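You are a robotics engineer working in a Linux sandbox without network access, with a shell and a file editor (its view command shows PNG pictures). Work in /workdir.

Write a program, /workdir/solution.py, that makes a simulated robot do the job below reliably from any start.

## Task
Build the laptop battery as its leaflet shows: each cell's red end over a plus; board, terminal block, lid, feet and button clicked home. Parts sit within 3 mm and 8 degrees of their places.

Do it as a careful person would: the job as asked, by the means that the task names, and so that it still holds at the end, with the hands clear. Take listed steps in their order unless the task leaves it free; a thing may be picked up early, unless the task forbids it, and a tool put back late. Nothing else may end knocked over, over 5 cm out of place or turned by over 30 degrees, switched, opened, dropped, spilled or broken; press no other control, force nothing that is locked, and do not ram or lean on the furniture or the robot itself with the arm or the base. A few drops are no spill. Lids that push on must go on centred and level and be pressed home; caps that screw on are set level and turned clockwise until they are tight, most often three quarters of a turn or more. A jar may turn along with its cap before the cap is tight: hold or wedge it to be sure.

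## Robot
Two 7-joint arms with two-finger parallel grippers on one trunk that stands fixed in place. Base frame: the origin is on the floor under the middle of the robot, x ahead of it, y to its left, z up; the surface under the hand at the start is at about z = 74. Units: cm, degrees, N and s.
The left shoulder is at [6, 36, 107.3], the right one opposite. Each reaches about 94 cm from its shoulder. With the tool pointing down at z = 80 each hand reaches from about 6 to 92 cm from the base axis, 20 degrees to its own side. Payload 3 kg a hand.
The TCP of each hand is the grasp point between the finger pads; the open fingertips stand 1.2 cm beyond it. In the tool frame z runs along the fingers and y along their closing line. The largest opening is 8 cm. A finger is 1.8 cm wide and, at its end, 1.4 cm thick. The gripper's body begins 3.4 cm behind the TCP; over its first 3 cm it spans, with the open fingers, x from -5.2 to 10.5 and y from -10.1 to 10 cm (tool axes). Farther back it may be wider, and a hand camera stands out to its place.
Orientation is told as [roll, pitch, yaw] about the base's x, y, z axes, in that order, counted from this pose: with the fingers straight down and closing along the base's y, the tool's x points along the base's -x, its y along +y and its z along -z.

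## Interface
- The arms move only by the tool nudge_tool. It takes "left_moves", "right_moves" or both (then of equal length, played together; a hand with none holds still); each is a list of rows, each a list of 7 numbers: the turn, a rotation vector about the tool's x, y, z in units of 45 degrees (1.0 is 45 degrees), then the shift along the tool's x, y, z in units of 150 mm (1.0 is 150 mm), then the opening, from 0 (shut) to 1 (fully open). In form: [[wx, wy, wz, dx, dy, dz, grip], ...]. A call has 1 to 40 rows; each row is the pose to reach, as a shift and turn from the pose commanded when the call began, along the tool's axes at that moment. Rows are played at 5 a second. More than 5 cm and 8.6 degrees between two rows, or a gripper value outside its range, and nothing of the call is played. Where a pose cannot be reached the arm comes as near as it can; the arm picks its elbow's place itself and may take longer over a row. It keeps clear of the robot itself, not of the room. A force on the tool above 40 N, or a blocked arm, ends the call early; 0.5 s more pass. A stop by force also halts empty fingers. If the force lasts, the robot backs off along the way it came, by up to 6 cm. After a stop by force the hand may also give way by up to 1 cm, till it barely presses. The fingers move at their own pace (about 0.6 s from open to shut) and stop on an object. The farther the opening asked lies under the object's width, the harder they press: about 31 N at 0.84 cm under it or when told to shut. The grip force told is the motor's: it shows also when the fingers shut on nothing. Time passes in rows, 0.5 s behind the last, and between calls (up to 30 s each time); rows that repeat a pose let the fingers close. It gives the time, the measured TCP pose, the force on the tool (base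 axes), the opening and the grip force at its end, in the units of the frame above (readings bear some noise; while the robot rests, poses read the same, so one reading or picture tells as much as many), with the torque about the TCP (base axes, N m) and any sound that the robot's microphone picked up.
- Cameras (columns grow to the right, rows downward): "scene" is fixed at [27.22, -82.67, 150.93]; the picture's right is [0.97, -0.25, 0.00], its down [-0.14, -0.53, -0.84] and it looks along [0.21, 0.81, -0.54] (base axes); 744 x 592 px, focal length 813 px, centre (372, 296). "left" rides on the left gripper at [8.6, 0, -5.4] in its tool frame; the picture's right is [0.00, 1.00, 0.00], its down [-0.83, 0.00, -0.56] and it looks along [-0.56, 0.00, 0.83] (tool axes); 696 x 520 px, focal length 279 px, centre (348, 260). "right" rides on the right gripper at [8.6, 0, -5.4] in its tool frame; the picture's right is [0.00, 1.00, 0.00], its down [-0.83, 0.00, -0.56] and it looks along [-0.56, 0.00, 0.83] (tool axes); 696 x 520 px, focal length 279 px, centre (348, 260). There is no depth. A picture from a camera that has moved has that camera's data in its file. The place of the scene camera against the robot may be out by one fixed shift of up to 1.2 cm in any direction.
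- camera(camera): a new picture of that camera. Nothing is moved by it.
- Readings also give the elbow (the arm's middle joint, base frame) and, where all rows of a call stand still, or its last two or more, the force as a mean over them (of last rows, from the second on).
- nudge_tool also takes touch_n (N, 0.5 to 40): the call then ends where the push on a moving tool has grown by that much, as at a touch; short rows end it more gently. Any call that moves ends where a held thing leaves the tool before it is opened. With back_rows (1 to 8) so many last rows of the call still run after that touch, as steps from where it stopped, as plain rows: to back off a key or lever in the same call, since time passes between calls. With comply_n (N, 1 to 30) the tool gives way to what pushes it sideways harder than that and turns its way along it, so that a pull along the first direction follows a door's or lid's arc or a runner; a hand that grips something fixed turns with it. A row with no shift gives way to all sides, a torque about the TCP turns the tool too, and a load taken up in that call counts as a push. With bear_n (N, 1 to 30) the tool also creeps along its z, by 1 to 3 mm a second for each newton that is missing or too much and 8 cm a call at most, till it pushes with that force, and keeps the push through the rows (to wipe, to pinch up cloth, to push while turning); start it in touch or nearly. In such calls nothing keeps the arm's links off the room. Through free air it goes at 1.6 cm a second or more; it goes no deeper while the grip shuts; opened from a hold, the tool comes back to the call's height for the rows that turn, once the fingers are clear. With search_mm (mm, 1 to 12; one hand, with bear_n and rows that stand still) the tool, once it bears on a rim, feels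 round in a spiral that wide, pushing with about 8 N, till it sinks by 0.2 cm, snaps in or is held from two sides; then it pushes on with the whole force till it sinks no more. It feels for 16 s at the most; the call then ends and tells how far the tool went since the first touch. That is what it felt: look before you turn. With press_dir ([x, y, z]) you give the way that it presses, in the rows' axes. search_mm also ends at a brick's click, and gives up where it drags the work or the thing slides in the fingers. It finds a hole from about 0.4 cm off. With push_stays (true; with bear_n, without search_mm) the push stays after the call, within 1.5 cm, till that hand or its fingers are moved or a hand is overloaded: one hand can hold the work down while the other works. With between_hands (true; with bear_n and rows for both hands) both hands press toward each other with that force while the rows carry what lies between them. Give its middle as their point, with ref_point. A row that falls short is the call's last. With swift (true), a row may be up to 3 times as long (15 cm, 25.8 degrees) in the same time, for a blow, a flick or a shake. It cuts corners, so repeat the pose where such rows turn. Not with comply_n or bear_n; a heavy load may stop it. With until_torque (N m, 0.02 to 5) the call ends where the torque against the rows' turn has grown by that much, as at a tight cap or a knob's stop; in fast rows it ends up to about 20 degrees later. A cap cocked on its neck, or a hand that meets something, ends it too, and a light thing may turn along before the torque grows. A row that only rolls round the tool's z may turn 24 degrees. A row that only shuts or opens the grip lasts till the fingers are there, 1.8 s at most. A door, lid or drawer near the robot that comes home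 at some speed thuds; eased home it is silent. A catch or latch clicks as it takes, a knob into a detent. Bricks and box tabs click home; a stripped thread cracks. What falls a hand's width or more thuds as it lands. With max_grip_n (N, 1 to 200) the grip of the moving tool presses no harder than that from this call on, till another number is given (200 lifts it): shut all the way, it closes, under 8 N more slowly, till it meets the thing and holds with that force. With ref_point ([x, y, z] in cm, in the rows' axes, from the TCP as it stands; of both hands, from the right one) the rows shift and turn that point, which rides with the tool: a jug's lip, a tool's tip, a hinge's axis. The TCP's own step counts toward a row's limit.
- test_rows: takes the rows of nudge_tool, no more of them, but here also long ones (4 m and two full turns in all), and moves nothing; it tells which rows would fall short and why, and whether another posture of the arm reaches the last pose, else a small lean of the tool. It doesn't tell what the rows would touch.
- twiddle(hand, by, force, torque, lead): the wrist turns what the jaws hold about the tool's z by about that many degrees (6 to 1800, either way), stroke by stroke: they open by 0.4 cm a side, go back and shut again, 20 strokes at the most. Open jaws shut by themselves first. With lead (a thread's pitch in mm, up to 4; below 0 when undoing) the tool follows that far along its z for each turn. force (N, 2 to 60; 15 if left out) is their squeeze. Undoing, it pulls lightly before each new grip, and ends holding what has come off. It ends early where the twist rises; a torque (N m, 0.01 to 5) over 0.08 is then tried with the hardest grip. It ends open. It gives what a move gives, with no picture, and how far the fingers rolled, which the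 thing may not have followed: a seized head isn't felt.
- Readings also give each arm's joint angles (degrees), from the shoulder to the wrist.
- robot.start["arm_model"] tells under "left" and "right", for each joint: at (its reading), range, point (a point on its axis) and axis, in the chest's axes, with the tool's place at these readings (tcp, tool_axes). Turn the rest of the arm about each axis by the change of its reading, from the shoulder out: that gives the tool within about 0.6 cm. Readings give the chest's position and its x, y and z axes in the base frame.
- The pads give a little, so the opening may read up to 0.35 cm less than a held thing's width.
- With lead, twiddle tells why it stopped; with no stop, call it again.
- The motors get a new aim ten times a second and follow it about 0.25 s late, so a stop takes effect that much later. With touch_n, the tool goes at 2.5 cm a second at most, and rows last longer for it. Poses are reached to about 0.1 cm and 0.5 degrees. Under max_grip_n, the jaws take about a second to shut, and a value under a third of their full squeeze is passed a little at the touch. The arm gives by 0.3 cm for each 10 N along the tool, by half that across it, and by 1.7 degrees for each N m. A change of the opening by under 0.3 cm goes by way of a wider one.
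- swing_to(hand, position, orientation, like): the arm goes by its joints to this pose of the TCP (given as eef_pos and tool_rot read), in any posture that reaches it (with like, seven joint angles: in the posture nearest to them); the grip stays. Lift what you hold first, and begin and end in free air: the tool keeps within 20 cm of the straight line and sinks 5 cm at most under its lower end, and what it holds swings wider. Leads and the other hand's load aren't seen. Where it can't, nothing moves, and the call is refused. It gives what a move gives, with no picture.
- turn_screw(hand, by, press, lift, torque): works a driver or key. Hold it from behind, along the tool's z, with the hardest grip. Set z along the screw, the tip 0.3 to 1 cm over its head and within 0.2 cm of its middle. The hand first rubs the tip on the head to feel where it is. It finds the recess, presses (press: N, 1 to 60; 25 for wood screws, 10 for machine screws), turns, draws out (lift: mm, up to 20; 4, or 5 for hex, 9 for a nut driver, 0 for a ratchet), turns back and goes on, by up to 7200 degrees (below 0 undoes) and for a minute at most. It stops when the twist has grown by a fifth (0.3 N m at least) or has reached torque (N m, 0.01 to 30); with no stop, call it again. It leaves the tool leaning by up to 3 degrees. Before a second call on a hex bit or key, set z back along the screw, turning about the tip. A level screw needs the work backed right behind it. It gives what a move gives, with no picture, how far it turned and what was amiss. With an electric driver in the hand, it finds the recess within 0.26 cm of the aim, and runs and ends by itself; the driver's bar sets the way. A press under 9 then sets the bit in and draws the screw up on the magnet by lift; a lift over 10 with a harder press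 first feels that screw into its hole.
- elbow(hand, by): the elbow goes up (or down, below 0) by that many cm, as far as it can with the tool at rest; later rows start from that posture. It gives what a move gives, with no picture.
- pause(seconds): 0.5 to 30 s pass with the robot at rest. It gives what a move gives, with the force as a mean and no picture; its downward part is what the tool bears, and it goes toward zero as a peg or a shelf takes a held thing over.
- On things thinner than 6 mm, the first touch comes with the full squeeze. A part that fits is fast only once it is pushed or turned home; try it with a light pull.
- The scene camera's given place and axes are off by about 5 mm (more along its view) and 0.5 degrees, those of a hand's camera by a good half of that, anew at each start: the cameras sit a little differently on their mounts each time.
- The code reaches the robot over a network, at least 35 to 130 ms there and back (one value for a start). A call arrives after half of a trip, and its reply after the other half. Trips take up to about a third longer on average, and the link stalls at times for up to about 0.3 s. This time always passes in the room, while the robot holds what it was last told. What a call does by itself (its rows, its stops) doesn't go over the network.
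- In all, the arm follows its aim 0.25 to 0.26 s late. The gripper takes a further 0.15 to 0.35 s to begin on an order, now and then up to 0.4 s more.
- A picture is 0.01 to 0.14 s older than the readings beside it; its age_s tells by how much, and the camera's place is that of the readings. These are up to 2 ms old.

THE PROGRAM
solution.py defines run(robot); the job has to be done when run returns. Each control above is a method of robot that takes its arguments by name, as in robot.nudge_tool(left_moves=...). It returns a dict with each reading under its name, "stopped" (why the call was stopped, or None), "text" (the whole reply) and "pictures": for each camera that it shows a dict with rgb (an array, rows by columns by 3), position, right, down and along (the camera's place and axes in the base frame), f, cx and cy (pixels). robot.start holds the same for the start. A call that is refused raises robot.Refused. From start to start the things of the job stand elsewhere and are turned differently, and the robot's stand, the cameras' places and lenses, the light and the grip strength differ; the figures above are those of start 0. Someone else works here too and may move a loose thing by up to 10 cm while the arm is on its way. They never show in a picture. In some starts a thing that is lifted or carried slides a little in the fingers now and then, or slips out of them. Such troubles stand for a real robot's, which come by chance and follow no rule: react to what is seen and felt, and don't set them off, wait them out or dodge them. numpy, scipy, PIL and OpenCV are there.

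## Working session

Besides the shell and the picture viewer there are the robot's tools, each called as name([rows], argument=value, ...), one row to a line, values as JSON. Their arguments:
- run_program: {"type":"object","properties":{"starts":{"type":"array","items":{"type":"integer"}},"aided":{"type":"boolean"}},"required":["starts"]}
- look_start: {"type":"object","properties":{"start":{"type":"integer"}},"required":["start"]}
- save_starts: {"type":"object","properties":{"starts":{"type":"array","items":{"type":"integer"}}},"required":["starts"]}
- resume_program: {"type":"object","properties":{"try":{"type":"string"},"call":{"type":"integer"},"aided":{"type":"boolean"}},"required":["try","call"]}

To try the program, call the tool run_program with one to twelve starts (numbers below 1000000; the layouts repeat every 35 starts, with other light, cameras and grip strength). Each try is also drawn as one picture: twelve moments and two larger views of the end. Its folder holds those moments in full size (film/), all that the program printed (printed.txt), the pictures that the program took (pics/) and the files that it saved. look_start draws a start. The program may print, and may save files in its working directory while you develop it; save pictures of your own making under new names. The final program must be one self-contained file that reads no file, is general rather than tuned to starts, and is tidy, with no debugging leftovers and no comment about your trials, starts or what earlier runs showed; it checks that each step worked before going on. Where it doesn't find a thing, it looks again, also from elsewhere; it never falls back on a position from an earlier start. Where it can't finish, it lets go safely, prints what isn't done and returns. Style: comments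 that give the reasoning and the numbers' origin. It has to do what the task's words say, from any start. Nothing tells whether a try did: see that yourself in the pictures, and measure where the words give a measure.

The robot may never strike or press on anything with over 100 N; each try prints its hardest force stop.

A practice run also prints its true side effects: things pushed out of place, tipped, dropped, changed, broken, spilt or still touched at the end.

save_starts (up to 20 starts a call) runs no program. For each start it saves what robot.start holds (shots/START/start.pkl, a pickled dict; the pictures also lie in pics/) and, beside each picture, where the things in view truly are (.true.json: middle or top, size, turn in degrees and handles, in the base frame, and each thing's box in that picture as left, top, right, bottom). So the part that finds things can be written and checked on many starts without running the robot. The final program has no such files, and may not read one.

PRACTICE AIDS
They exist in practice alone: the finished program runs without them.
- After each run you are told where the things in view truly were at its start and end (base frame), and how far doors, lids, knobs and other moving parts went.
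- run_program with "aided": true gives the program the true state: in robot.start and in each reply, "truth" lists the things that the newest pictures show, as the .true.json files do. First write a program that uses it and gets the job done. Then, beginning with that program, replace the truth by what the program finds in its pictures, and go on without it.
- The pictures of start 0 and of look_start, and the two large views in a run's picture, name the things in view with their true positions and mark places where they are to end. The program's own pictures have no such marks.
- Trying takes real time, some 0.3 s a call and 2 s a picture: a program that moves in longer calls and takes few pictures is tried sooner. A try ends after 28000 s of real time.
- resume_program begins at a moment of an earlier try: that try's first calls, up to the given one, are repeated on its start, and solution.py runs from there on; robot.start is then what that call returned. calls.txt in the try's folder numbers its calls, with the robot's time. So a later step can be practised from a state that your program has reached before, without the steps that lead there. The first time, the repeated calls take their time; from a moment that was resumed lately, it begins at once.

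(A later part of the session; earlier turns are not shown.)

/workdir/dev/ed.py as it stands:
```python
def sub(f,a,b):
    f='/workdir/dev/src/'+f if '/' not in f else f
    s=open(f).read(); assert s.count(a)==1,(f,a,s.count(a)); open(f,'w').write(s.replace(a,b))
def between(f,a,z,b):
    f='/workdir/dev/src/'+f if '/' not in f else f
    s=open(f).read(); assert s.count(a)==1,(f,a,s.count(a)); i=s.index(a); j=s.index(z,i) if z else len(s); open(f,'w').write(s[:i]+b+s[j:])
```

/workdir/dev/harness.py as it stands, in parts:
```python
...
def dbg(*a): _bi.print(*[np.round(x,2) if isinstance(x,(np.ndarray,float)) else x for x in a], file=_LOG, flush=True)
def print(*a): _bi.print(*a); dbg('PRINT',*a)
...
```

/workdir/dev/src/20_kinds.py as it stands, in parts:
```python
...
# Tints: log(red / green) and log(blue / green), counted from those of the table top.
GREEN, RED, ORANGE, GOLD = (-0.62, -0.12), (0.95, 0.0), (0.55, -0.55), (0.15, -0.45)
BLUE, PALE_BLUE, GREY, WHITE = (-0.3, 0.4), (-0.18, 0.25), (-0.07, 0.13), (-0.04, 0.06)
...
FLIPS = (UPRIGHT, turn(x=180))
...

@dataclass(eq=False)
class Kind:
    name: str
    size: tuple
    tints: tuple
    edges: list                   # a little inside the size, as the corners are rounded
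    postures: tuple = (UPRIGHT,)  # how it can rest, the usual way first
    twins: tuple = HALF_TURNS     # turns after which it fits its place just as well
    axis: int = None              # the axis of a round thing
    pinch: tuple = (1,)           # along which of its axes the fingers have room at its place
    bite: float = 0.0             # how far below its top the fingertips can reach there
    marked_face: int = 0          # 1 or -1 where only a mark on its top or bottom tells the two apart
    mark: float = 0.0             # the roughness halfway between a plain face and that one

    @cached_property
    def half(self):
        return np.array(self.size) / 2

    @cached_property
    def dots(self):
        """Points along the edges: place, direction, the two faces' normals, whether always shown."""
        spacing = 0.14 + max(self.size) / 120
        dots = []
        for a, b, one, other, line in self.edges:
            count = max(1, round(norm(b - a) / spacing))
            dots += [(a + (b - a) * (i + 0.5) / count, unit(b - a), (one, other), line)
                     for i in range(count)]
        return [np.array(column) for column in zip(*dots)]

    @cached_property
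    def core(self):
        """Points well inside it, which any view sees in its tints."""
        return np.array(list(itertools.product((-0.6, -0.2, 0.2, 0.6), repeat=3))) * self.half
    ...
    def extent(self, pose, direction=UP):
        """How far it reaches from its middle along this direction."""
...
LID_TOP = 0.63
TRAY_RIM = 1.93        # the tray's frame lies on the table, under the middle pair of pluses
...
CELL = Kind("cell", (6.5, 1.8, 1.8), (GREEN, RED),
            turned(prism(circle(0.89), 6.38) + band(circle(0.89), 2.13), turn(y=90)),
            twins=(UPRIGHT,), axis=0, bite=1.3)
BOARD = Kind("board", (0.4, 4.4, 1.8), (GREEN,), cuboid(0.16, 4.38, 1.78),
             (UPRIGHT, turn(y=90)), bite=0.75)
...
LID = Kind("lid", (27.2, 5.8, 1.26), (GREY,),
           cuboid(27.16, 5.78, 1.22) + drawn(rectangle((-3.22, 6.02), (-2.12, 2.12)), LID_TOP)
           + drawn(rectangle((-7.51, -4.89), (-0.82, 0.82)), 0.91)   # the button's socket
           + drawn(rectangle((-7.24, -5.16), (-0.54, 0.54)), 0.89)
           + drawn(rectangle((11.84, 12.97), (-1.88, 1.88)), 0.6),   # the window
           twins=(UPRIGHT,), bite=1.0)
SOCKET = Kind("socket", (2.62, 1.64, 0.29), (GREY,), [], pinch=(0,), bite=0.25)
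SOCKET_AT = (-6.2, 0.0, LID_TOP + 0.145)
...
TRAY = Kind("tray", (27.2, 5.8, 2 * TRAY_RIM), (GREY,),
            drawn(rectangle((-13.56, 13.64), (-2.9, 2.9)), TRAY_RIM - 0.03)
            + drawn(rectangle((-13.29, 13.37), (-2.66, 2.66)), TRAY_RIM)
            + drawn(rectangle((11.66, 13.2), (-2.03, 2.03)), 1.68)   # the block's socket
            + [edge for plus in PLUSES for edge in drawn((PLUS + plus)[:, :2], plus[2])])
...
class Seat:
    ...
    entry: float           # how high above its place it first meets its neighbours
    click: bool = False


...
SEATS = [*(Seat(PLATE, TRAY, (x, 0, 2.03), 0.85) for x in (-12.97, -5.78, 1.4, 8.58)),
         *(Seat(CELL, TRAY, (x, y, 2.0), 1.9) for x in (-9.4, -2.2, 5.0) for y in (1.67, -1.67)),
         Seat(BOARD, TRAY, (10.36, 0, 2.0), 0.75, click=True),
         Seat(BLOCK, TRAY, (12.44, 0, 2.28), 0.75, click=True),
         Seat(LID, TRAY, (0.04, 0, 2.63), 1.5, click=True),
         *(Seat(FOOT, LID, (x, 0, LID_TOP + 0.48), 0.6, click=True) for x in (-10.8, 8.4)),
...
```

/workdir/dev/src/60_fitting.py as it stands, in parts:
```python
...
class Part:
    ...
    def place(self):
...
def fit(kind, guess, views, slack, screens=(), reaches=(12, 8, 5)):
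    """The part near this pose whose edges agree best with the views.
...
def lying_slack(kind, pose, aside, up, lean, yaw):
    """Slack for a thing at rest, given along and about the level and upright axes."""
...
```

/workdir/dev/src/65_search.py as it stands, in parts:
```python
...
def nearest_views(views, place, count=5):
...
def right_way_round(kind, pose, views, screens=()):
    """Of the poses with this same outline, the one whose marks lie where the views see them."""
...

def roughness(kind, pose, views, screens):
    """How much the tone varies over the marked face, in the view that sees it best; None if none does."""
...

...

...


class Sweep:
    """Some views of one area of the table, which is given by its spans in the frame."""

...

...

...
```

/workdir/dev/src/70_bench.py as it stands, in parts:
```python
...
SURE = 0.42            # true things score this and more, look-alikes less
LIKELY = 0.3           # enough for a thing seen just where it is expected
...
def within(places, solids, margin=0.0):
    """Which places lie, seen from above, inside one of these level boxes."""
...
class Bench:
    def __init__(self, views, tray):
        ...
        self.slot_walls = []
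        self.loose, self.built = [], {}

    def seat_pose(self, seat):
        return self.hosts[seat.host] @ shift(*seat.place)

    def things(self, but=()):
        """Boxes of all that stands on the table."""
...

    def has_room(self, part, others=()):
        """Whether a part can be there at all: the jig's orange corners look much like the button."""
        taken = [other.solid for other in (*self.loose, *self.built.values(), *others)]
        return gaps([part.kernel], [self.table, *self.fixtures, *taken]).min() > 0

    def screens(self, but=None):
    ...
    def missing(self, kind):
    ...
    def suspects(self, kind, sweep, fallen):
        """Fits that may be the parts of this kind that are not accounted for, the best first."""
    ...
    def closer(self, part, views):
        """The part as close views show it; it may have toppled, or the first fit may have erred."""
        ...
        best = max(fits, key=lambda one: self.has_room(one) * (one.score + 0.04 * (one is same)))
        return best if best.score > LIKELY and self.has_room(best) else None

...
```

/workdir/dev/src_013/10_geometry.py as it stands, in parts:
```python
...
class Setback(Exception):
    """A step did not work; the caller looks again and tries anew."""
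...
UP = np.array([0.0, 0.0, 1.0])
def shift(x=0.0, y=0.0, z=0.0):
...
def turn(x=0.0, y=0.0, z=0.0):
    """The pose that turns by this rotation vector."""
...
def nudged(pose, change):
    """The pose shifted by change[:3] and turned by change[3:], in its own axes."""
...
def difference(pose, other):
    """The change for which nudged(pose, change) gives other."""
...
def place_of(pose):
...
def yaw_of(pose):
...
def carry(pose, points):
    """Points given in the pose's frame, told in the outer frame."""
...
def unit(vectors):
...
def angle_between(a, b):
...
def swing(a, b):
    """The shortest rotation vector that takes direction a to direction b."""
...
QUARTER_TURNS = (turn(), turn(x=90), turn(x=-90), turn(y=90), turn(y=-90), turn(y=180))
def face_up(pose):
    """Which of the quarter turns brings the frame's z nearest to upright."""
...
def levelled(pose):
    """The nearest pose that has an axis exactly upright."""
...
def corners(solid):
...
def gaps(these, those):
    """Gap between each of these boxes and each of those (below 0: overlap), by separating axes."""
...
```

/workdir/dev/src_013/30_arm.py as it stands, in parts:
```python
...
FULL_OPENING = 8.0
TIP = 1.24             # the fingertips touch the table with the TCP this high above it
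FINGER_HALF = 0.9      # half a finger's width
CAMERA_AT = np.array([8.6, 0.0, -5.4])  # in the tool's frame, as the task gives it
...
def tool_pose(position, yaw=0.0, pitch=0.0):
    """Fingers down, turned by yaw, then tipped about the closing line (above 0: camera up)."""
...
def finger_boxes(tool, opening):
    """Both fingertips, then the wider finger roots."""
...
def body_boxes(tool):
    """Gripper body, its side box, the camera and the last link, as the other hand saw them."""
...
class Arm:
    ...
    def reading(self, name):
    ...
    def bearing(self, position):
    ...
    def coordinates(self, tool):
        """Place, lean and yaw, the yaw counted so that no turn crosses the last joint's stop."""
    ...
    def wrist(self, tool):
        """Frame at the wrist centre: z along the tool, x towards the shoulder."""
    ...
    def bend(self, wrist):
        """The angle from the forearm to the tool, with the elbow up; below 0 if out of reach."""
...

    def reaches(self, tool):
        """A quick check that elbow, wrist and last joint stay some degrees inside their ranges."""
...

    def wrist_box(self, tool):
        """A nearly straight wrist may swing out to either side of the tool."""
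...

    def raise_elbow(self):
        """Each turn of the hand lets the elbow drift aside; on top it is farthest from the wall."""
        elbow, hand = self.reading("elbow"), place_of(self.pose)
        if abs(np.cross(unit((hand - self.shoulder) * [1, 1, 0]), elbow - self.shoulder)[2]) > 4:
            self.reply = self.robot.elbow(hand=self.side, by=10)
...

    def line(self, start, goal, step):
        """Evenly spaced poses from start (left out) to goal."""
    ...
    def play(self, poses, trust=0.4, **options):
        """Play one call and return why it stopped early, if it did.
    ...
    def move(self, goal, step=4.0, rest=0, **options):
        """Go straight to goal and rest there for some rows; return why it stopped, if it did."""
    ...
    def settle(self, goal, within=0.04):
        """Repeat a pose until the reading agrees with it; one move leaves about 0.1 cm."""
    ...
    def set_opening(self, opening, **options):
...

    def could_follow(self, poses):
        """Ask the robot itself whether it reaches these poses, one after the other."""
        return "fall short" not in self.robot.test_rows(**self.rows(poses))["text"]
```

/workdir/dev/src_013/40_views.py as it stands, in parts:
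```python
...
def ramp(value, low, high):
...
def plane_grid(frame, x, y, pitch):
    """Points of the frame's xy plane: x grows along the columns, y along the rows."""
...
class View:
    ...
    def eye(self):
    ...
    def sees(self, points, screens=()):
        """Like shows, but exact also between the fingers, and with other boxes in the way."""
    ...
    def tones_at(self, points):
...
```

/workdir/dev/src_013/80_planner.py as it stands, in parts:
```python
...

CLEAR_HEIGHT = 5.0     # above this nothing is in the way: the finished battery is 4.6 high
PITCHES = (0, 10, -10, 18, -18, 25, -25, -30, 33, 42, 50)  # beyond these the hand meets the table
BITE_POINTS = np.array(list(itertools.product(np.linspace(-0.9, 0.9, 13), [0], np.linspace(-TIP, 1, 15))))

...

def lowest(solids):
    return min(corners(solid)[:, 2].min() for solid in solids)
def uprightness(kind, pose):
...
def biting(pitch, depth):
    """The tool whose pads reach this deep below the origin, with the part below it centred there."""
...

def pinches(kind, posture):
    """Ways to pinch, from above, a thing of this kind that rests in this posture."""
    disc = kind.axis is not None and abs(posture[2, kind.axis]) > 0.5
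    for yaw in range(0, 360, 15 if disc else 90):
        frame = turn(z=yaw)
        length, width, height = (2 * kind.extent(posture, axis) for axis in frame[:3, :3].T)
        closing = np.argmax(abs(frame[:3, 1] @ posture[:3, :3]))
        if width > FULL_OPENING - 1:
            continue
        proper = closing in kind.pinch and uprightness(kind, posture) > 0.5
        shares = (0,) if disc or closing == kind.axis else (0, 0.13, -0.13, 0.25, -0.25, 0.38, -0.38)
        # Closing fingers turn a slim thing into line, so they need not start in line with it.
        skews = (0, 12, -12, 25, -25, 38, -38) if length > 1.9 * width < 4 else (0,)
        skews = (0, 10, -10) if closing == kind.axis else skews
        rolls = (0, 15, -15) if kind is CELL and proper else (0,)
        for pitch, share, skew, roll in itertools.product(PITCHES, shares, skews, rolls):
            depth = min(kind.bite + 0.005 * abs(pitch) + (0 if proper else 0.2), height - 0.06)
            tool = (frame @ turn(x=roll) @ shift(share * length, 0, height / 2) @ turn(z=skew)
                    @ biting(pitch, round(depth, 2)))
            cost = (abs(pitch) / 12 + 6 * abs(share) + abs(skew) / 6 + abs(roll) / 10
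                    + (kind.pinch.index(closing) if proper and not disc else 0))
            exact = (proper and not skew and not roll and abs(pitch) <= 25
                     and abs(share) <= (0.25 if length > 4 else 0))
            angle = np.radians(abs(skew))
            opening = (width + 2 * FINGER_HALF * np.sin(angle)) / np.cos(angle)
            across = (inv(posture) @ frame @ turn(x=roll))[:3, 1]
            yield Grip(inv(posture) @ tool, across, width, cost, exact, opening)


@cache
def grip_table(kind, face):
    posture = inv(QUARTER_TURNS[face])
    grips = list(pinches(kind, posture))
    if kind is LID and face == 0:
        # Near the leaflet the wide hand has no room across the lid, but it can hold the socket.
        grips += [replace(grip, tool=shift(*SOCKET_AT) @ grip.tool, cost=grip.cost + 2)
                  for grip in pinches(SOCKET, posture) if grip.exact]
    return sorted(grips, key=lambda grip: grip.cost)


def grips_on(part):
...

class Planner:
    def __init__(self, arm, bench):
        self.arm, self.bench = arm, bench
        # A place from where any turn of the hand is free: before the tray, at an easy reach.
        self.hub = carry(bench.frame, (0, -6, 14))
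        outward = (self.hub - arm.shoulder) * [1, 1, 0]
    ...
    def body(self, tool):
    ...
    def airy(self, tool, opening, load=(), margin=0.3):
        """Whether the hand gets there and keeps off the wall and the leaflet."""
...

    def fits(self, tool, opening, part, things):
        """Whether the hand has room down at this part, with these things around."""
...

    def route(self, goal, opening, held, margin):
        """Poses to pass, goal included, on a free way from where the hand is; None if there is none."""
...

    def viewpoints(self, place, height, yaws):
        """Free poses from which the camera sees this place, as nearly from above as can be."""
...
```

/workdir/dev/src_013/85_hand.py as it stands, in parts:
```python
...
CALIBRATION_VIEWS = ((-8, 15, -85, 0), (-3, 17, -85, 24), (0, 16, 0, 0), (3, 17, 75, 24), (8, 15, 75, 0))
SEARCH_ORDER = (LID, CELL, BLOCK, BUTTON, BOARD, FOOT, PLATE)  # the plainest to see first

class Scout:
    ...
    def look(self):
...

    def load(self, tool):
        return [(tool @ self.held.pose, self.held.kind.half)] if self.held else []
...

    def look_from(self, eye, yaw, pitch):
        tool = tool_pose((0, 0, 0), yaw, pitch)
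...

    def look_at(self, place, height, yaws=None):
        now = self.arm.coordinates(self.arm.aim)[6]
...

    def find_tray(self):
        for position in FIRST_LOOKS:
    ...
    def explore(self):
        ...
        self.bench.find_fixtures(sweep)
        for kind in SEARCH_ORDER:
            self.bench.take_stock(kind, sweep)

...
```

View /workdir/out/a.png

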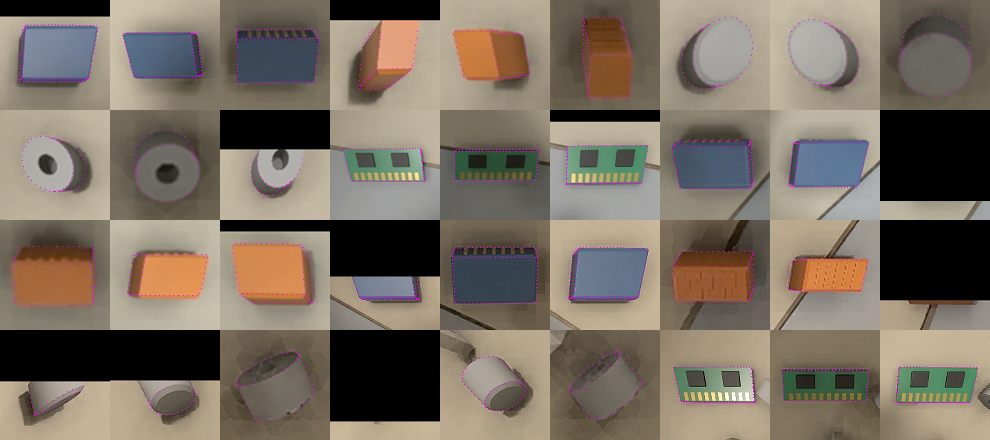

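```bash
cd /workdir && python - <<'E'
exec(open('dev/ed.py').read())
f='80_planner.py'
between(f,'CLEAR_HEIGHT = ','BITE_POINTS = ','''HEADROOM = 1.1         # things are carried low, so that one that slips out does not fall far
PITCHES = (0, 10, -10, 18, -18, 25, -25, -31, 33, 42, 51)  # beyond these the hand meets the table
SHARES = (0, 0.13, -0.13, 0.25, -0.25, 0.36, -0.36, 0.45, -0.45)  # of a thing's length, off its middle
''')
between(f,'@dataclass\nclass Grip','def lowest','''@dataclass(eq=False)
class Grip:
    tool: np.ndarray       # the tool's pose in the part's frame
    closing: np.ndarray    # the part's direction that ends up along the closing line
    middle: tuple          # a point of the part that ends up midway between the pads
    width: float
    opening: float
    spare: float           # by how much it may be shallower
    cost: float
    exact: bool            # whether it is good enough to build the part in

    def pinched(self, pose):
        """The part's pose in the tool's frame once the jaws have centred it and turned it into line."""
        in_line = turn(*swing(pose[:3, :3] @ self.closing, (0, 1, 0))) @ pose
        return shift(y=-carry(in_line, self.middle)[1]) @ in_line

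    @cached_property
    def holding(self):
        """The tool's pose in the part's frame after that."""
        return inv(self.pinched(inv(self.tool)))


@dataclass
class Plan:
    part: Part
    grip: Grip
    cost: float
    goal: np.ndarray       # the part's pose when it is let go
    seat: Seat = None      # without one, it is only set down to be gripped anew


''')
between(f,'def pinches(','class Planner:','''def pinches(kind, posture):
    """Ways to pinch, from above, a thing of this kind that rests in this posture."""
    disc = kind.axis is not None and abs(posture[2, kind.axis]) > 0.5
    upright = uprightness(kind, posture) > 0.5
    for yaw in range(0, 360, 15 if disc else 90):
        frame = turn(z=yaw)
        length, width, height = (2 * kind.extent(posture, axis) for axis in frame[:3, :3].T)
        closing = np.argmax(abs(frame[:3, 1] @ posture[:3, :3]))
        if width > FULL_OPENING - 1:
            continue
        proper = closing in kind.pinch and upright
        # Pads that end above the middle of a round thing would squeeze it out.
        least = height / 2 + 0.15 if kind.axis not in (None, closing) and not disc else 0.35
        shares = (0,) if disc or closing == kind.axis else SHARES
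        # Closing fingers turn a slim thing into line, so they need not start in line with it.
        skews = (0, 12, -12, 25, -25, 38, -38) if length > 1.9 * width < 4 else (0,)
        skews = (0, 10, -10) if closing == kind.axis else skews
        rolls = (0, 15, -15) if kind is CELL and proper else (0,)
        for pitch, share, skew, roll in itertools.product(PITCHES, shares, skews, rolls):
            depth = min(kind.bite + 0.005 * abs(pitch) + (0 if proper else 0.2), height - 0.04)
            depth = max(depth, min(least, height - 0.04))
            tool = (frame @ turn(x=roll) @ shift(share * length, 0, height / 2) @ turn(z=skew)
                    @ biting(pitch, round(depth, 2)))
            cost = (abs(pitch) / 12 + 6 * abs(share) + abs(skew) / 6 + abs(roll) / 10
                    + (kind.pinch.index(closing) if proper and not disc else 0))
            exact = (proper and not skew and not roll and abs(pitch) <= 25
                     and abs(share) <= (0.25 if length > 4 else 0))
            # A fallen board cannot be stood up on the table, so it goes straight to its slot.
            exact |= kind is BOARD and not upright and closing in kind.pinch
            angle = np.radians(abs(skew))
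            opening = (width + 2 * FINGER_HALF * np.sin(angle)) / np.cos(angle)
            across = (inv(posture) @ frame @ turn(x=roll))[:3, 1]
            yield Grip(inv(posture) @ tool, across, (0, 0, 0), width, opening, depth - least, cost, exact)


def socket_grips():
    """Near the leaflet the wide hand has no room across the lid, but it can hold the button's socket."""
    for yaw in (90, -90):
        tool = tool_pose(np.add(SOCKET_AT, (TIP - 0.05) * UP), yaw)  # the fingertips rest on the lid
        yield Grip(tool, tool[:3, 1], SOCKET_AT, SOCKET_LENGTH, SOCKET_LENGTH, 0.0, 5.0, True)


@cache
def grip_table(kind, face):
    grips = [*pinches(kind, inv(QUARTER_TURNS[face])), *(socket_grips() if kind is LID else ())]
    return sorted(grips, key=lambda grip: grip.cost)


@cache
def rightings(kind, face):
    """Grips that stand the thing more upright, with the postures in which it is let go and settles."""
    posture, found = inv(QUARTER_TURNS[face]), []
    for grip, side in itertools.product(grip_table(kind, face), (-1, 1)):
        settled = posture @ turn(*grip.closing * side * 90)
        if uprightness(kind, settled) < uprightness(kind, posture) + 0.5:
            continue
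        # Over the table the hand can barely tip by 90 degrees. The thing falls the rest of the way,
        # safely so from a quarter of the lean at which it would topple back.
        lack = np.degrees(np.arctan2(kind.extent(posture), kind.extent(settled))) / 4
        for angle in (90, 90 - lack):
            held = posture @ turn(*grip.closing * side * angle)
            tool = shift(z=kind.extent(held)) @ held @ grip.holding
            if lowest(body_boxes(tool)) > 0.11 and lowest(finger_boxes(tool, grip.width)) > 0.03:
                found.append((grip, held, settled))
                break
    return found


def needs_righting(part):
    return uprightness(part.kind, levelled(part.pose)) < 0.5 and part.kind is not BOARD


''')
sub(f,'''        self.arm, self.bench = arm, bench
''','''        self.arm, self.bench = arm, bench
        self.shunned = []          # poses of the tool that have led to trouble
''')
between(f,'    def fits(','    def route(','''    def body_fits(self, tool, opening, things):
        if any(norm(difference(tool, other) / (3, 3, 3, 12, 12, 12)) < 1 for other in self.shunned):
            return False
        return self.airy(tool, opening) and gaps(self.body(tool), [self.bench.table, *things]).min() > 0.1

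    def fingers_fit(self, tool, opening, things):
        fingers = finger_boxes(tool, opening)
        return (lowest(fingers) > self.bench.frame[2, 3] - 0.03
                and gaps(fingers + finger_boxes(tool, opening + 0.3), things).min() > 0.02)

    def hover(self, tool, load=()):
        """The pose right above this one from which the hand and its load can travel."""
        bottom = lowest([*finger_boxes(tool, FULL_OPENING), *body_boxes(tool), *load])
        top = max(corners(solid)[:, 2].max() for solid in self.bench.things())
        return shift(z=max(0.0, top + HEADROOM - bottom)) @ tool

    def effort(self, start, goal):
        """A small cost for turning the wrist, and more near its stops, where the elbow swings out."""
        turning = self.arm.coordinates(start)[6] - self.arm.coordinates(goal)[6]
        return abs(turning) / 360 + ramp(abs(self.arm.twist(goal)), 115, 150)

    def with_room(self, part, grip, things):
        """The grip as deep and as wide open as there is room for, or None."""
        tool = part.pose @ grip.tool
        if not (self.body_fits(tool, grip.opening + 0.4, [part.solid, *things])
                and self.airy(shift(z=4) @ tool, grip.opening)):
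            return None
        for lift in np.arange(0.0, max(grip.spare, 0.0) + 0.01, 0.2):
            for extra, cost in ((1.4, 0.0), (0.8, 0.4), (0.4, 1.5)):
                lifted, opening = shift(z=lift) @ tool, min(grip.opening + extra, FULL_OPENING)
                if self.fingers_fit(lifted, opening, things + self.bench.tall):
                    return replace(grip, tool=inv(part.pose) @ lifted, opening=opening,
                                   cost=grip.cost + cost + 8 * lift)
        return None

    def drop_at(self, seat, tool):
        """How far above its seat the part stays when the fingers come down on the rim."""
        rim = {TRAY: TRAY_RIM, LID: LID_TOP}[seat.host] - (1.0 if seat.kind is LID else 0.0)
        tips = lowest(finger_boxes(tool, 2 * seat.kind.extent(self.bench.seat_pose(seat), tool[:3, 1])))
        return max(0.0, self.bench.hosts[seat.host][2, 3] + rim + 0.06 - tips)

    def seat_fits(self, seat, tool, width, things):
        """Whether the hand, holding the part like this, gets it far enough into its seat."""
        drop = self.drop_at(seat, tool)
        tool = shift(z=drop) @ tool
        neighbours = [other.solid for other in self.bench.built.values() if other.kind is not LID]
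        return (drop < seat.fall and self.body_fits(tool, width + 0.5, things)
                and gaps(finger_boxes(tool, width), [self.bench.table, *neighbours]).min() > -0.15)

    def to_seat(self, part, seat, things):
        """The best plan that takes the part straight to its seat, or None."""
        best = None
        goals = [self.bench.seat_pose(seat) @ twin for twin in part.kind.twins]
        for grip in grip_table(part.kind, face_up(part.pose)):
            if best and grip.cost >= best.cost:
                break
            from_above = [goal for goal in goals if grip.exact and (goal @ grip.tool)[2, 2] < -0.7]
            grip = from_above and self.with_room(part, grip, things)
            for goal in from_above if grip else ():
                start, tool = part.pose @ grip.tool, goal @ grip.tool
                cost = grip.cost + self.effort(self.arm.aim, start) + self.effort(start, tool)
                if not (best and cost >= best.cost) and self.seat_fits(seat, tool, grip.width, things):
                    best = Plan(part, grip, cost, goal, seat)
        return best

    def free_spots(self, part, things):
        """Places on the bare table, roomy and in easy reach, the best first."""
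        bench = self.bench
        spots = plane_grid(bench.frame, (bench.left + 20, bench.right), (bench.near + 7, 20), 1.5).reshape(-1, 3)
        room = gaps([(shift(*spot + 0.3 * UP), np.zeros(3)) for spot in spots],
                    [bench.under_leaflet, *things]).min(1) - min(max(part.kind.half), 3.5)
        reach = norm((spots - self.arm.shoulder)[:, :2], axis=1)
        worth = np.minimum(room, 4) - norm(spots - part.place, axis=1) / 30 - ramp(abs(reach - 54), 12, 26) * 4
        chosen = []
        for index in np.argsort(-worth):
            if room[index] > 0 and len(chosen) < 10 and all(norm(spots[index] - spot) > 4 for spot in chosen):
                chosen.append(spots[index])
        return chosen

    def rest_fits(self, part, tool, width, things):
        """Whether the hand can let the part go here."""
        return (gaps([part.solid], things).min() > 0.5 and self.body_fits(tool, width + 1.2, things)
                and self.fingers_fit(tool, width + 1.2, things))

    def promising(self, part, seat, things):
        """Whether the job can go on once the part rests like this."""
        if part.kind is not seat.kind:
            return True
        if needs_righting(part):
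            return any(self.with_room(part, grip, things) for grip, *_ in rightings(part.kind, face_up(part.pose)))
        return self.to_seat(part, seat, things) is not None

    def to_table(self, part, seat, things):
        """A plan that sets the part down where it can be gripped better, more upright if need be."""
        kind, face = part.kind, face_up(part.pose)
        posture, spots, hopeless = inv(QUARTER_TURNS[face]), self.free_spots(part, things), set()
        yaws = yaw_of(part.pose @ inv(posture)) + np.array(sorted(range(-150, 181, 30), key=abs))
        as_it_lies = [(grip, posture, posture) for grip in grip_table(kind, face)]
        for ways in (rightings(kind, face) if needs_righting(part) else [], as_it_lies):
            ways = ((self.with_room(part, grip, things), postures) for grip, *postures in ways)
            for grip, postures in itertools.islice((way for way in ways if way[0]), 8):
                options = [[shift(*spot + kind.extent(posture) * UP) @ turn(z=yaw) @ posture for posture in postures]
                           for spot, yaw in itertools.product(spots, yaws)]
                for goal, settled in sorted(options, key=lambda option: self.arm.strained(option[0] @ grip.holding)):
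                    if (settled.tobytes() not in hopeless
                            and self.rest_fits(Part(kind, goal), goal @ grip.holding, grip.width, things)):
                        if self.promising(Part(kind, settled), seat, things):
                            return Plan(part, grip, grip.cost, goal)
                        hopeless.add(settled.tobytes())
        return None

''')
between(f,'    def viewpoints(',None,'''    def viewpoints(self, place, offset, yaws):
        """Free poses from which the camera sees this place, as nearly from this offset as can be."""
        inward = unit((self.hub - place - offset) * [1, 1, 0])
        for aside, yaw, pitch in itertools.product(range(0, 30, 3), yaws, (12, 0, 25)):
            tool = tool_pose((0, 0, 0), yaw, pitch)
            tool = shift(*place + offset + aside * inward - carry(tool, CAMERA_AT)) @ tool
            ahead = carry(inv(tool), place) - CAMERA_AT
            in_view = -0.05 < -ahead[0] / ahead[2] < 1.0 and abs(ahead[1]) < 0.8 * ahead[2]
            if in_view and self.airy(tool, FULL_OPENING, margin=2.0):
                yield tool


''')
f='20_kinds.py'
between(f,'SOCKET = Kind','FOOT = ','''SOCKET_AT, SOCKET_LENGTH = (-6.2, 0.0, LID_TOP), 2.62
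''')
sub(f,'''    click: bool = False
''','''    fall: float = 0.03     # from how high above it the part finds the rest of the way alone
    click: bool = False
''')
sub(f,'(x, y, 2.0), 1.9)','(x, y, 2.0), 1.9, 0.55)')
sub(f,'(10.36, 0, 2.0), 0.75,','(10.36, 0, 2.0), 0.75, 0.45,')
sub(f,'GREEN, RED, ORANGE, GOLD = (-0.62, -0.12), (0.95, 0.0), (0.55, -0.55), (0.15, -0.45)','GREEN, RED, ORANGE = (-0.62, -0.12), (0.95, 0.0), (0.55, -0.55)')
f='30_arm.py'
between(f,'    def reaches(','    def wrist_box','''    def twist(self, tool):
        """How far the last joint is from the middle of its range."""
        return self.coordinates(tool)[6] - self.bearing(place_of(tool)) + 45

    def reaches(self, tool):
        """A quick check that elbow, wrist and last joint stay some degrees inside their ranges."""
        return self.bend(self.wrist(tool)) > 0 and abs(self.twist(tool)) < 148

    def strained(self, tool):
        return self.bend(self.wrist(tool)) < 30 or abs(self.twist(tool)) > 100

''')
between(f,'\n    def could_follow',None,'\n\n')
sub(f,'self.shoulder)[2]) > 4:','self.shoulder)[2]) > 2:')
f='65_search.py'
between(f,'def roughness(','class Sweep:','''def mark_evidence(kind, pose, views, screens):
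    """Above 0 if the face that should bear the mark looks marked, below 0 if it looks plain."""
    face = pose @ shift(z=kind.marked_face * kind.half[2])
    points = plane_grid(face, *np.outer(kind.half[:2], (-0.5, 0.5)), 0.04).reshape(-1, 3)

    def facing(view):
        return kind.marked_face * unit(view.eye - place_of(face)) @ pose[:3, 2] * view.sees(points, screens).all()

    view = max(views, key=facing)
    dbg('MARK', kind.name, pose[:3, 2], facing(view), view.tones_at(points).std(0).astype(float) * 100)
    return np.log(norm(view.tones_at(points).std(0)) / kind.mark) if facing(view) > 0.25 else 0.0


''')
f='70_bench.py'
sub(f,'''        self.loose, self.built = [], {}
''','''        self.loose, self.built = [], {}
        self.covered = False       # whether the lid may hide what is in the tray
''')
sub(f,'''    def things(self''','''    def seat_under(self, part):
        """(seat, the part's pose in it) if the part already stands in an empty seat of its own."""
        for seat in SEATS:
            if seat.kind is part.kind and seat.host in self.hosts and seat not in self.built:
                for twin in part.kind.twins:
                    miss = difference(self.seat_pose(seat) @ twin, part.pose)
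                    if part.kind.axis is not None:
                        miss[3 + part.kind.axis] = 0
                    if norm(miss[:2]) < 0.35 and abs(miss[2]) < seat.entry and norm(miss[3:]) < 10:
                        return seat, self.seat_pose(seat) @ twin
        return None

    def things(self''')
sub(f,'''        return gaps([part.kernel], [self.table, *self.fixtures, *taken]).min() > 0
''','''        return bool(self.seat_under(part)) or gaps([part.kernel], [self.table, *self.fixtures, *taken]).min() > 0
''')
between(f,'        return best if best.score > LIKELY and',None,'''        if best.score < LIKELY or not self.has_room(best):
            return None
        if part.kind.marked_face:
            as_is, flipped = (mark_evidence(part.kind, best.pose @ flip, views, self.screens()) for flip in FLIPS)
            best.pose = best.pose @ FLIPS[int(flipped > as_is + 0.1)]
        return best

    def still_there(self, part, views, lean=0.3, up=0.03):
        """The part as these views show it, or None if it is not where it was or not the same way round."""
        screens = self.screens(but=part)
        seen = fit(part.kind, part.pose, views, lying_slack(part.kind, part.pose, 0.15, up, lean, 2.0), screens)
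        same_way = np.allclose(right_way_round(part.kind, seen.pose, views, screens), seen.pose)
        return seen if same_way and seen.score > LIKELY and norm((seen.place - part.place)[:2]) < 0.3 else None

    def forget_moved(self, views):
        """Strike out the parts that these views ought to show and do not."""
        def gone(part):
            above = [view for view in nearest_views(views, part.place, 3)
                     if angle_between(view.eye - part.place, UP) < 35]
            return bool(above) and self.still_there(part, above) is None

        self.loose = [part for part in self.loose if not gone(part)]
        self.built = {seat: part for seat, part in self.built.items()
                      if (self.covered and seat.host is TRAY) or not gone(part)}


''')
sub(f,'''        return seen if same_way''','''        dbg('THERE', part.kind.name, part in self.built.values(), len(views), lean, difference(part.pose, seen.pose), seen.support, seen.tint, same_way)
        return seen if same_way''')
f='85_hand.py'
sub(f,'''SEARCH_ORDER = ''','''ELBOW_ROOM = 11.5      # the arm touches the wall with its elbow's axis this near to it
SEARCH_ORDER = ''')
between(f,'    def load(','    def look_from','''    def elbow_room(self):
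        """How far the elbow is from touching the wall; the arm places it without regard to the room."""
        def room():
            return carry(inv(self.bench.frame), self.arm.reading("elbow"))[0] - self.bench.left - ELBOW_ROOM

        if room() < 4.5:
            self.arm.raise_elbow()
        return room()

    def load(self, tool):
        return [(tool @ self.held.pose, self.held.kind.half)] if self.held else []

    def rise(self, extra=0.0):
        """Straight up to the travelling height. After a push, the first move can fall short of it."""
        hover = shift(z=extra) @ self.planner.hover(shift(z=-extra) @ self.arm.aim, self.load(self.arm.aim))
        for _ in range(3):
            if self.arm.pose[2, 3] > hover[2, 3] - 0.3:
                return
            stopped = self.arm.move(hover, step=1.3, rest=1)
            if stopped:
                raise Setback(f"the hand did not rise ({stopped})")

    def travel(self, goal):
        """Go there around the wall and the leaflet; at speed the arm cuts corners and needs more room."""
        self.rise()
        for margin, step in ((1.8, 2.5 if self.held else 4.0), (0.3, 1.5)):
            way = self.planner.route(goal, self.arm.opening, self.held, margin)
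            if way:
                break
        else:
            raise Setback("there is no free way")
        for tool in way:
            # The elbow drifts by up to 0.5 cm a row, so near the wall it is checked every few rows.
            while len(poses := self.arm.line(self.arm.aim, tool, step)) > (rows := max(5, 2 * self.elbow_room())):
                self.go(poses[int(rows) - 2], step)
            self.go(tool, step, rest=2 if tool is goal else 0)

''')
between(f,'    def look_at(','    def find_tray','''    def look_at(self, place, offset, yaws=None):
        self.arm.opening = FULL_OPENING
        now = self.arm.coordinates(self.arm.aim)[6]
        yaws = yaws or [now + change for change in (0, 30, -30, 60, -60, 90, -90, 135, -135, 180)]
        for tool in itertools.islice(self.planner.viewpoints(place, offset, yaws), 12):
            if self.planner.route(tool, self.arm.opening, self.held, 0.3):
                self.travel(tool)
                break
        return self.look()

    def views_around(self, place, height, spread, sides):
        return [self.look_at(place, carry(turn(z=yaw), (spread, 0, height))) for yaw in sides]

''')
between(f,'        for kind in SEARCH_ORDER:\n            self.bench.take_stock',None,'''        self.take_stock(sweep, fallen=False)

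    def survey(self, height=24):
        """Views of the whole table, close enough together to see each part from nearly above."""
        bench, views = self.bench, []
        rows = (bench.near + 5, -4, 12)
        for column, x in enumerate(np.linspace(bench.right - 6, bench.left + 14, 4)):
            for y in rows[::-1] if column % 2 else rows:
                views.append(self.look_at(carry(bench.frame, (x, y, 0)), height * UP, [yaw_of(bench.frame) + 90]))
        return views

    def examine(self, part):
        """Look at a part from close by on its four sides, and enter it in the stock if it is there."""
        height = 16 + max(part.kind.half) / 2
        sides = yaw_of(part.pose @ QUARTER_TURNS[face_up(part.pose)]) + np.arange(0, 360, 90)
        seen = self.bench.closer(part, self.views_around(part.place, height, 8, sides))
        dbg('EXAMINED', part.kind.name, part.place, part.score, *((seen.place, seen.pose[:3, 2], seen.score) if seen else ()))
        if seen:
            self.bench.loose.append(seen)

    def take_stock(self, sweep, fallen):
        bench = self.bench
        for kind in filter(bench.missing, SEARCH_ORDER):
            for part in bench.suspects(kind, sweep, fallen):
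                if not (bench.missing(kind) and bench.has_room(part)):
                    continue
                if fallen or part.score < SURE:
                    self.examine(part)
                else:
                    bench.loose.append(part)

    def sweeps(self, near):
        """Ever more thorough looks: around this place, then over the whole table from two heights."""
        if near is not None:
            spot = np.append(near[:2], self.bench.frame[2, 3])
            yield self.bench.sweep(self.views_around(spot, 21, 6, (0, 120, 240)), spot, 15)
        for height in (24, 19):
            yield self.bench.sweep(self.survey(height))

    def search(self, near=None):
        """Look until every part is accounted for, in whatever posture it has come to rest."""
        for sweep in self.sweeps(near):
            self.bench.forget_moved(sweep.views)
            self.take_stock(sweep, fallen=True)
            if not any(map(self.bench.missing, SEARCH_ORDER)):
                return


''')
E
cat > dev/src/90_job.py <<'E'
# ---------------------------------------------------------------------------
# Building
# ---------------------------------------------------------------------------

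TOUCH = 4.0            # N; well above the force reading's noise of about 0.5 N
PRESS = 26.0           # N; more than the catches need
HARD_PRESS = 35.0      # N; just under the robot's own stop at 40 N
HOME = 0.25            # the task allows a part 0.3 cm
STEPS_PER_SEAT = 14    # finding and standing up a fallen part takes up to five


class Builder(Scout):
    def __init__(self, robot):
        super().__init__(robot)
        self.held_width = 0.0
        self.origin = None         # where the part in the hand was picked up
        self.target = None         # the pose of the tool that the step is heading for
        self.mishap = None         # where something went wrong that has not been looked into yet
        self.pressed = set()       # seats pressed in vain since the last pick

    @property
    def holding(self):
        return self.held is not None and abs(self.arm.width - self.held_width) < 0.3

    def check_hold(self):
        if self.held and not self.holding:
            raise Setback(f"the {self.held.kind.name} is not in the fingers")

    def head_for(self, tool):
        self.target = tool
        self.travel(self.planner.hover(tool, self.load(tool)))
        self.check_hold()
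        if self.elbow_room() < 2.0:  # it swings out by that much more on the way down
            raise Setback("the elbow comes too near the wall")

    def approach(self, goal):
        if self.arm.move(goal, step=0.5, rest=1, touch_n=2 * TOUCH):
            self.check_hold()
            raise Setback("something is in the way")

    def lower(self, goal, beyond, force=TOUCH):
        """Go down to beyond the goal, or till the push is this hard; return the height left."""
        self.arm.move(shift(z=-beyond) @ goal, step=0.15, touch_n=force)
        self.check_hold()
        return self.arm.pose[2, 3] - goal[2, 3]

    def release(self, spare):
        self.arm.set_opening(self.arm.width + spare)
        self.held = self.target = None
        self.rise()

    def pick(self, part, grip):
        arm = self.arm
        tool = part.pose @ grip.tool
        above = shift(z=0.6 + part.kind.bite) @ tool
        self.approach(above)
        arm.settle(above, 0.08)
        if self.lower(tool, 0.0) > 0.3:
            raise Setback(f"the fingers met something beside the {part.kind.name}")
        arm.set_opening(0.0)
        self.bench.loose.remove(part)
        self.held, self.held_width = Part(part.kind, grip.pinched(inv(arm.pose) @ part.pose)), grip.width
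        self.check_hold()
        self.held_width, self.origin = arm.width, part.pose
        self.pressed.clear()
        arm.sounds.clear()
        self.rise()

    def measure_held(self, view):
        """See how the part lies in the fingers now. Only a clearly better fit shows a big slide."""
        held = self.held
        pose = view.tool @ held.pose
        seen = fit(held.kind, pose, [view], held_slack(held.pose, 1))
        slid = fit(held.kind, pose, [view], held_slack(held.pose, 3), reaches=(24, 12, 8, 5))
        dbg('HELD', held.kind.name, place_of(inv(view.tool) @ seen.pose), difference(inv(held.pose), inv(seen.pose) @ view.tool), seen.support, 'wide', difference(inv(held.pose), inv(slid.pose) @ view.tool), slid.support)
        if slid.support > seen.support + 0.2:
            seen = slid
        if seen.support > LIKELY:
            held.pose = inv(view.tool) @ seen.pose

    def measure_host(self, view, host):
        """See where the tray or the lid has got to within the jig's play."""
        bench = self.bench
        pose = bench.hosts[host]
        screens = [*self.load(view.tool), *(part.solid for part in bench.built.values() if host is TRAY)]
        seen = fit(host, pose, [view], lying_slack(host, pose, 0.06, 0.01, 0, 0.2), screens, (8, 5))
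        if seen.support > LIKELY:
            bench.hosts[host] = seen.pose

    def insert(self, seat, twin):
        """Bring the held part down into its seat; return whether it went in."""
        arm, view = self.arm, self.look()
        self.measure_held(view)
        self.measure_host(view, seat.host)
        tool = self.bench.seat_pose(seat) @ twin @ inv(self.held.pose)
        tool = shift(z=self.planner.drop_at(seat, tool)) @ tool
        if not self.planner.airy(tool, arm.width, margin=0.0):
            raise Setback(f"the {seat.kind.name} has turned too far in the fingers")
        above = shift(z=seat.entry + 0.25) @ tool
        self.approach(above)
        arm.settle(above)
        left = self.lower(tool, 0.15)
        dbg('LOWERED', seat.kind.name, left, arm.sounds)
        if left > HOME and not arm.clicked:  # it stands on a rim, so feel for the way in
            arm.play([arm.aim] * 8, bear_n=8, search_mm=3, press_dir=(-UP @ arm.aim[:3, :3]).tolist())
            self.check_hold()
            left = arm.pose[2, 3] - tool[2, 3]
            dbg('SEARCHED', left, arm.sounds)
        if left > HOME + 0.1 and not arm.clicked:
            return False
        if seat.click and not arm.clicked:
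            self.lower(arm.aim, 1.8, PRESS)
            dbg('PRESSED', arm.pose[2, 3] - tool[2, 3], arm.sounds)
        return True

    def press(self, seat, force):
        """Push on the part's top with the shut fingertips; return how far too high it stands."""
        pose = self.bench.seat_pose(seat)
        top = carry(pose, (0, 0, seat.kind.half[2] + TIP))
        tools = [tool_pose(top, yaw_of(pose) + yaw) for yaw in (0, 180, 90, -90)]
        tools[:2] = sorted(tools[:2], key=lambda tool: self.planner.effort(self.arm.aim, tool))
        tool = next((tool for tool in tools if self.planner.airy(tool, 0)), None)
        if tool is None:
            raise Setback(f"the hand has no room over the {seat.kind.name}")
        self.arm.opening = 0.0
        self.travel(self.planner.hover(tool))
        left = self.lower(tool, 0.4 + force / 25, force)  # the arm gives 0.3 cm for each 10 N
        dbg('FINGERTIP', seat.kind.name, left, self.arm.sounds)
        self.rise()
        return left

    def press_home(self, seat, pose):
        """Press the part down, and count it as built if the fingertips find it at its right height."""
        left = self.press(seat, PRESS if seat.click else TOUCH)
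        if seat.click and not self.arm.clicked:
            left = self.press(seat, HARD_PRESS)
        if abs(left) > HOME:
            self.pressed.add(seat)
            raise Setback(f"the {seat.kind.name} is not home")
        if seat.click and not self.arm.clicked:
            print(f"The {seat.kind.name} is down at its place, but no click was heard.")
        self.bench.built[seat] = Part(seat.kind, pose)
        if seat.kind is LID:
            self.bench.hosts[LID] = pose

    def build_in(self, seat, goal):
        twin = inv(self.bench.seat_pose(seat)) @ goal
        # The lid can rest on the tray, where it is easier to grip well than where it came from.
        for _ in range(3):
            if self.insert(seat, twin) or seat.kind is LID:
                break
            self.rise()
        else:
            raise Setback(f"the {seat.kind.name} does not go in")
        self.release(0.45)
        part = Part(seat.kind, self.bench.seat_pose(seat) @ twin)
        if not self.bench.still_there(part, [self.look()], lean=1.0, up=0.1):
            raise Setback(f"the {seat.kind.name} is not seen in its place")
        self.press_home(seat, part.pose)

    def set_down(self, goal):
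        planned = goal @ inv(self.held.pose)
        self.measure_held(self.look())
        tool = goal @ inv(self.held.pose)
        if not self.planner.airy(tool, self.arm.width):
            tool = planned
        self.approach(shift(z=0.8) @ tool)
        self.lower(tool, 0.3, TOUCH / 2)
        part = Part(self.held.kind, levelled(self.arm.pose @ self.held.pose))
        self.release(1.2)
        self.rise(2.0)
        self.examine(part)

    def plan(self, seat):
        """The easiest move towards filling this seat; what lies on the jig has to go first."""
        bench, planner = self.bench, self.planner
        in_the_way = [part for part in bench.loose if within(part.place[None], [bench.jig])[0]]
        mine = [part for part in bench.loose if part.kind is seat.kind]
        for parts, planning in itertools.product((in_the_way, mine), (planner.to_seat, planner.to_table)):
            plans = [planning(part, seat, bench.things(but=[part])) for part in parts
                     if part in mine or planning == planner.to_table]
            if any(plans):
                return min(filter(None, plans), key=lambda plan: plan.cost)
        if planner.shunned:
            planner.shunned.clear()
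            return self.plan(seat)
        raise Setback(f"there is no way to grip a {seat.kind.name}")

    def step(self, seat):
        """One move of a part: into this seat, or to where that becomes possible."""
        arm, bench = self.arm, self.bench
        mine = [part for part in bench.loose if part.kind is seat.kind]
        if not mine:
            return self.search(place_of(arm.pose))
        for part in mine:
            found = bench.seat_under(part)
            if found and found[0] not in self.pressed:
                bench.loose.remove(part)
                return self.press_home(*found)
        arm.raise_elbow()
        plan = self.plan(seat)
        dbg('PLAN', plan.part.kind.name, bool(plan.seat), plan.cost, arm.coordinates(plan.part.pose @ plan.grip.tool), plan.grip.width)
        arm.opening = plan.grip.opening
        self.head_for(plan.part.pose @ plan.grip.tool)
        seen = bench.still_there(plan.part, [self.look()])
        if seen is None:
            bench.loose.remove(plan.part)
            raise Setback(f"the {plan.part.kind.name} is no longer where it was")
        plan.part.pose = seen.pose
        self.pick(plan.part, plan.grip)
        self.head_for(plan.goal @ inv(self.held.pose))
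        return self.build_in(seat, plan.goal) if plan.seat else self.set_down(plan.goal)

    def inspect(self):
        """Look along the battery; return whether all that was built in and can be seen still is."""
        bench, count = self.bench, len(self.bench.built)
        self.rise(2.0)
        bench.forget_moved([self.look_at(carry(bench.frame, (x, 0, 2)), 17 * UP) for x in (-9, 0, 9)])
        return len(bench.built) == count

    def let_go(self):
        """Put back what is in the hand; if that fails too, lower it till it touches and open there."""
        origin, self.origin = self.origin, None
        if self.holding and origin is not None:
            self.head_for(origin @ inv(self.held.pose))
            self.set_down(origin)
        elif self.held and self.arm.width > 0.15:
            self.arm.move(shift(z=-8) @ self.arm.aim, step=0.4, touch_n=TOUCH)
            self.release(1.0)
        self.held = None
        self.rise(3.0)

    def recover(self):
        if self.target is not None and (self.holding or not self.held):
            self.planner.shunned.append(self.target)
        self.target = None
        self.let_go()
        self.search(self.mishap)
        self.mishap = None

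    def build(self):
        """Fill the seats in the leaflet's order, with a last look before the lid goes on and at the end."""
        bench, steps = self.bench, []
        while True:
            seat = next((seat for seat in SEATS if seat not in bench.built), None)
            steps.append(seat)
            if steps.count(seat) > STEPS_PER_SEAT:
                return
            try:
                if self.mishap is not None:
                    self.recover()
                elif seat and (bench.covered or seat.kind is not LID):
                    self.step(seat)
                elif self.inspect():
                    bench.covered = True
                    if seat is None:
                        return
            except (Setback, self.robot.Refused) as trouble:
                print(f"Looking again, as {trouble}.")
                if self.mishap is None:
                    self.mishap = place_of(self.arm.pose)

    def withdraw(self):
        self.origin = None
        self.let_go()
        self.arm.opening = FULL_OPENING
        self.travel(tool_pose(self.planner.hub + 6 * UP))


def run(robot):
    builder = Builder(robot)
    try:
        builder.explore()
        dbg('STOCK', ' '.join('%s %.2f' % (p.kind.name[-5:], p.score) for p in builder.bench.loose))
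        builder.build()
        builder.withdraw()
    except (Setback, robot.Refused) as trouble:
        print(f"Stopping, as {trouble}.")
    built = builder.bench.built if builder.bench else {}
    undone = [seat.kind.name for seat in SEATS if seat not in built]
    print(f"Not built in: {', '.join(undone)}." if undone else "The battery is built.")
E
cat >> dev/src/60_fitting.py <<'E'
def held_slack(pose, scale):
    """Slack for a part with this pose in the tool's frame: it slides along the pads and pivots between them."""
    slack = np.diag([0.12 * scale, 0.02, 0.12 * scale, 0.3, 2.5 * scale, 0.3])
    return np.column_stack([difference(pose, nudged(np.eye(4), change) @ pose) for change in slack])


E
./mk; cat dev/t_plan.py
```

```text
exec(open('dev/load.py').read())
class FakeRobot:
    def __init__(s,n): s.start=pickle.load(open(f'shots/{n}/start.pkl','rb'))
def bench_of(run):
    f='out/bench_%d.pkl'%start_of(run)
    if not os.path.exists(f):
        tray,V=load(run); V=V[:20]; B=Bench(V,tray); S=B.sweep(V); B.find_fixtures(S)
        for k in (LID,CELL,BLOCK,BUTTON,BOARD,FOOT,PLATE): B.take_stock(k,S)
        d=dict(B.__dict__); d['loose']=[(p.kind.name,p.pose) for p in B.loose]; d['hosts']=None; pickle.dump(d,open(f,'wb'))
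    d=pickle.load(open(f,'rb')); B=Bench.__new__(Bench); B.__dict__=d
    B.loose=[Part(KINDS[n.split()[-1]],P) for n,P in d['loose']]; B.hosts={TRAY:B.frame}; B.hosts[LID]=B.seat_pose(SEATS[12]); return B
def describe(plan,arm):
    c=arm.coordinates(plan.part.pose@plan.grip.tool); return '%s%.1f'%('' if plan.final else 'R(u%.0f v%.0f d%.0f lean%.0f w%.1f)'%(*carry(inv(B.frame),plan.part.place)[:2],norm((plan.part.place-arm.shoulder)[:2]),norm(c[3:6]),plan.grip.width),plan.grip.cost)
if __name__=='__main__':
  for run in SURVEYS[int(sys.argv[1])::2]:
    s=start_of(run); B=bench_of(run); arm=Arm(FakeRobot(s),'left'); PL=Planner(arm,B); line='%2d'%s; t0=time.time()
    for seat in SEATS:
        line+=' '+seat.kind.name.split()[-1][:2]+':'
        for it in range(4):
            parts=[p for p in B.loose if p.kind is seat.kind]
            plans=[x for x in (PL.to_seat(p,seat,B.things([p])) for p in parts) if x] or [x for x in (PL.to_table(p,seat,B.things([p])) for p in parts) if x]
            if not plans:
                p=parts[0]; line+='FAIL(u%.1f v%.1f d%.0f yaw%.0f)'%(*carry(inv(B.frame),p.place)[:2],norm((p.place-arm.shoulder)[:2]),yaw_of(p.pose)); B.loose.remove(p); break
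            plan=min(plans,key=lambda p:p.cost); line+=describe(plan,arm); held=Part(seat.kind,inv(plan.grip.tool))
            for P,h in ((plan.part.pose,None),(plan.goal,held)):
                g=PL.hover(P@plan.grip.tool,[(P,seat.kind.half)]); r=PL.route(g,plan.grip.opening,h); arm.aim=g
                line+='NOROUTE%s%s'%(arm.coordinates(g).round(),PL.airy(g,4)) if r is None else '~'*(len(r)-1)
            plan.part.pose=plan.goal if plan.final else levelled(plan.goal)
            if plan.final: B.loose.remove(plan.part); B.built[seat]=plan.part; break
    print(line.replace(':0.0',''),'%.0fs'%(time.time()-t0),flush=True)
```

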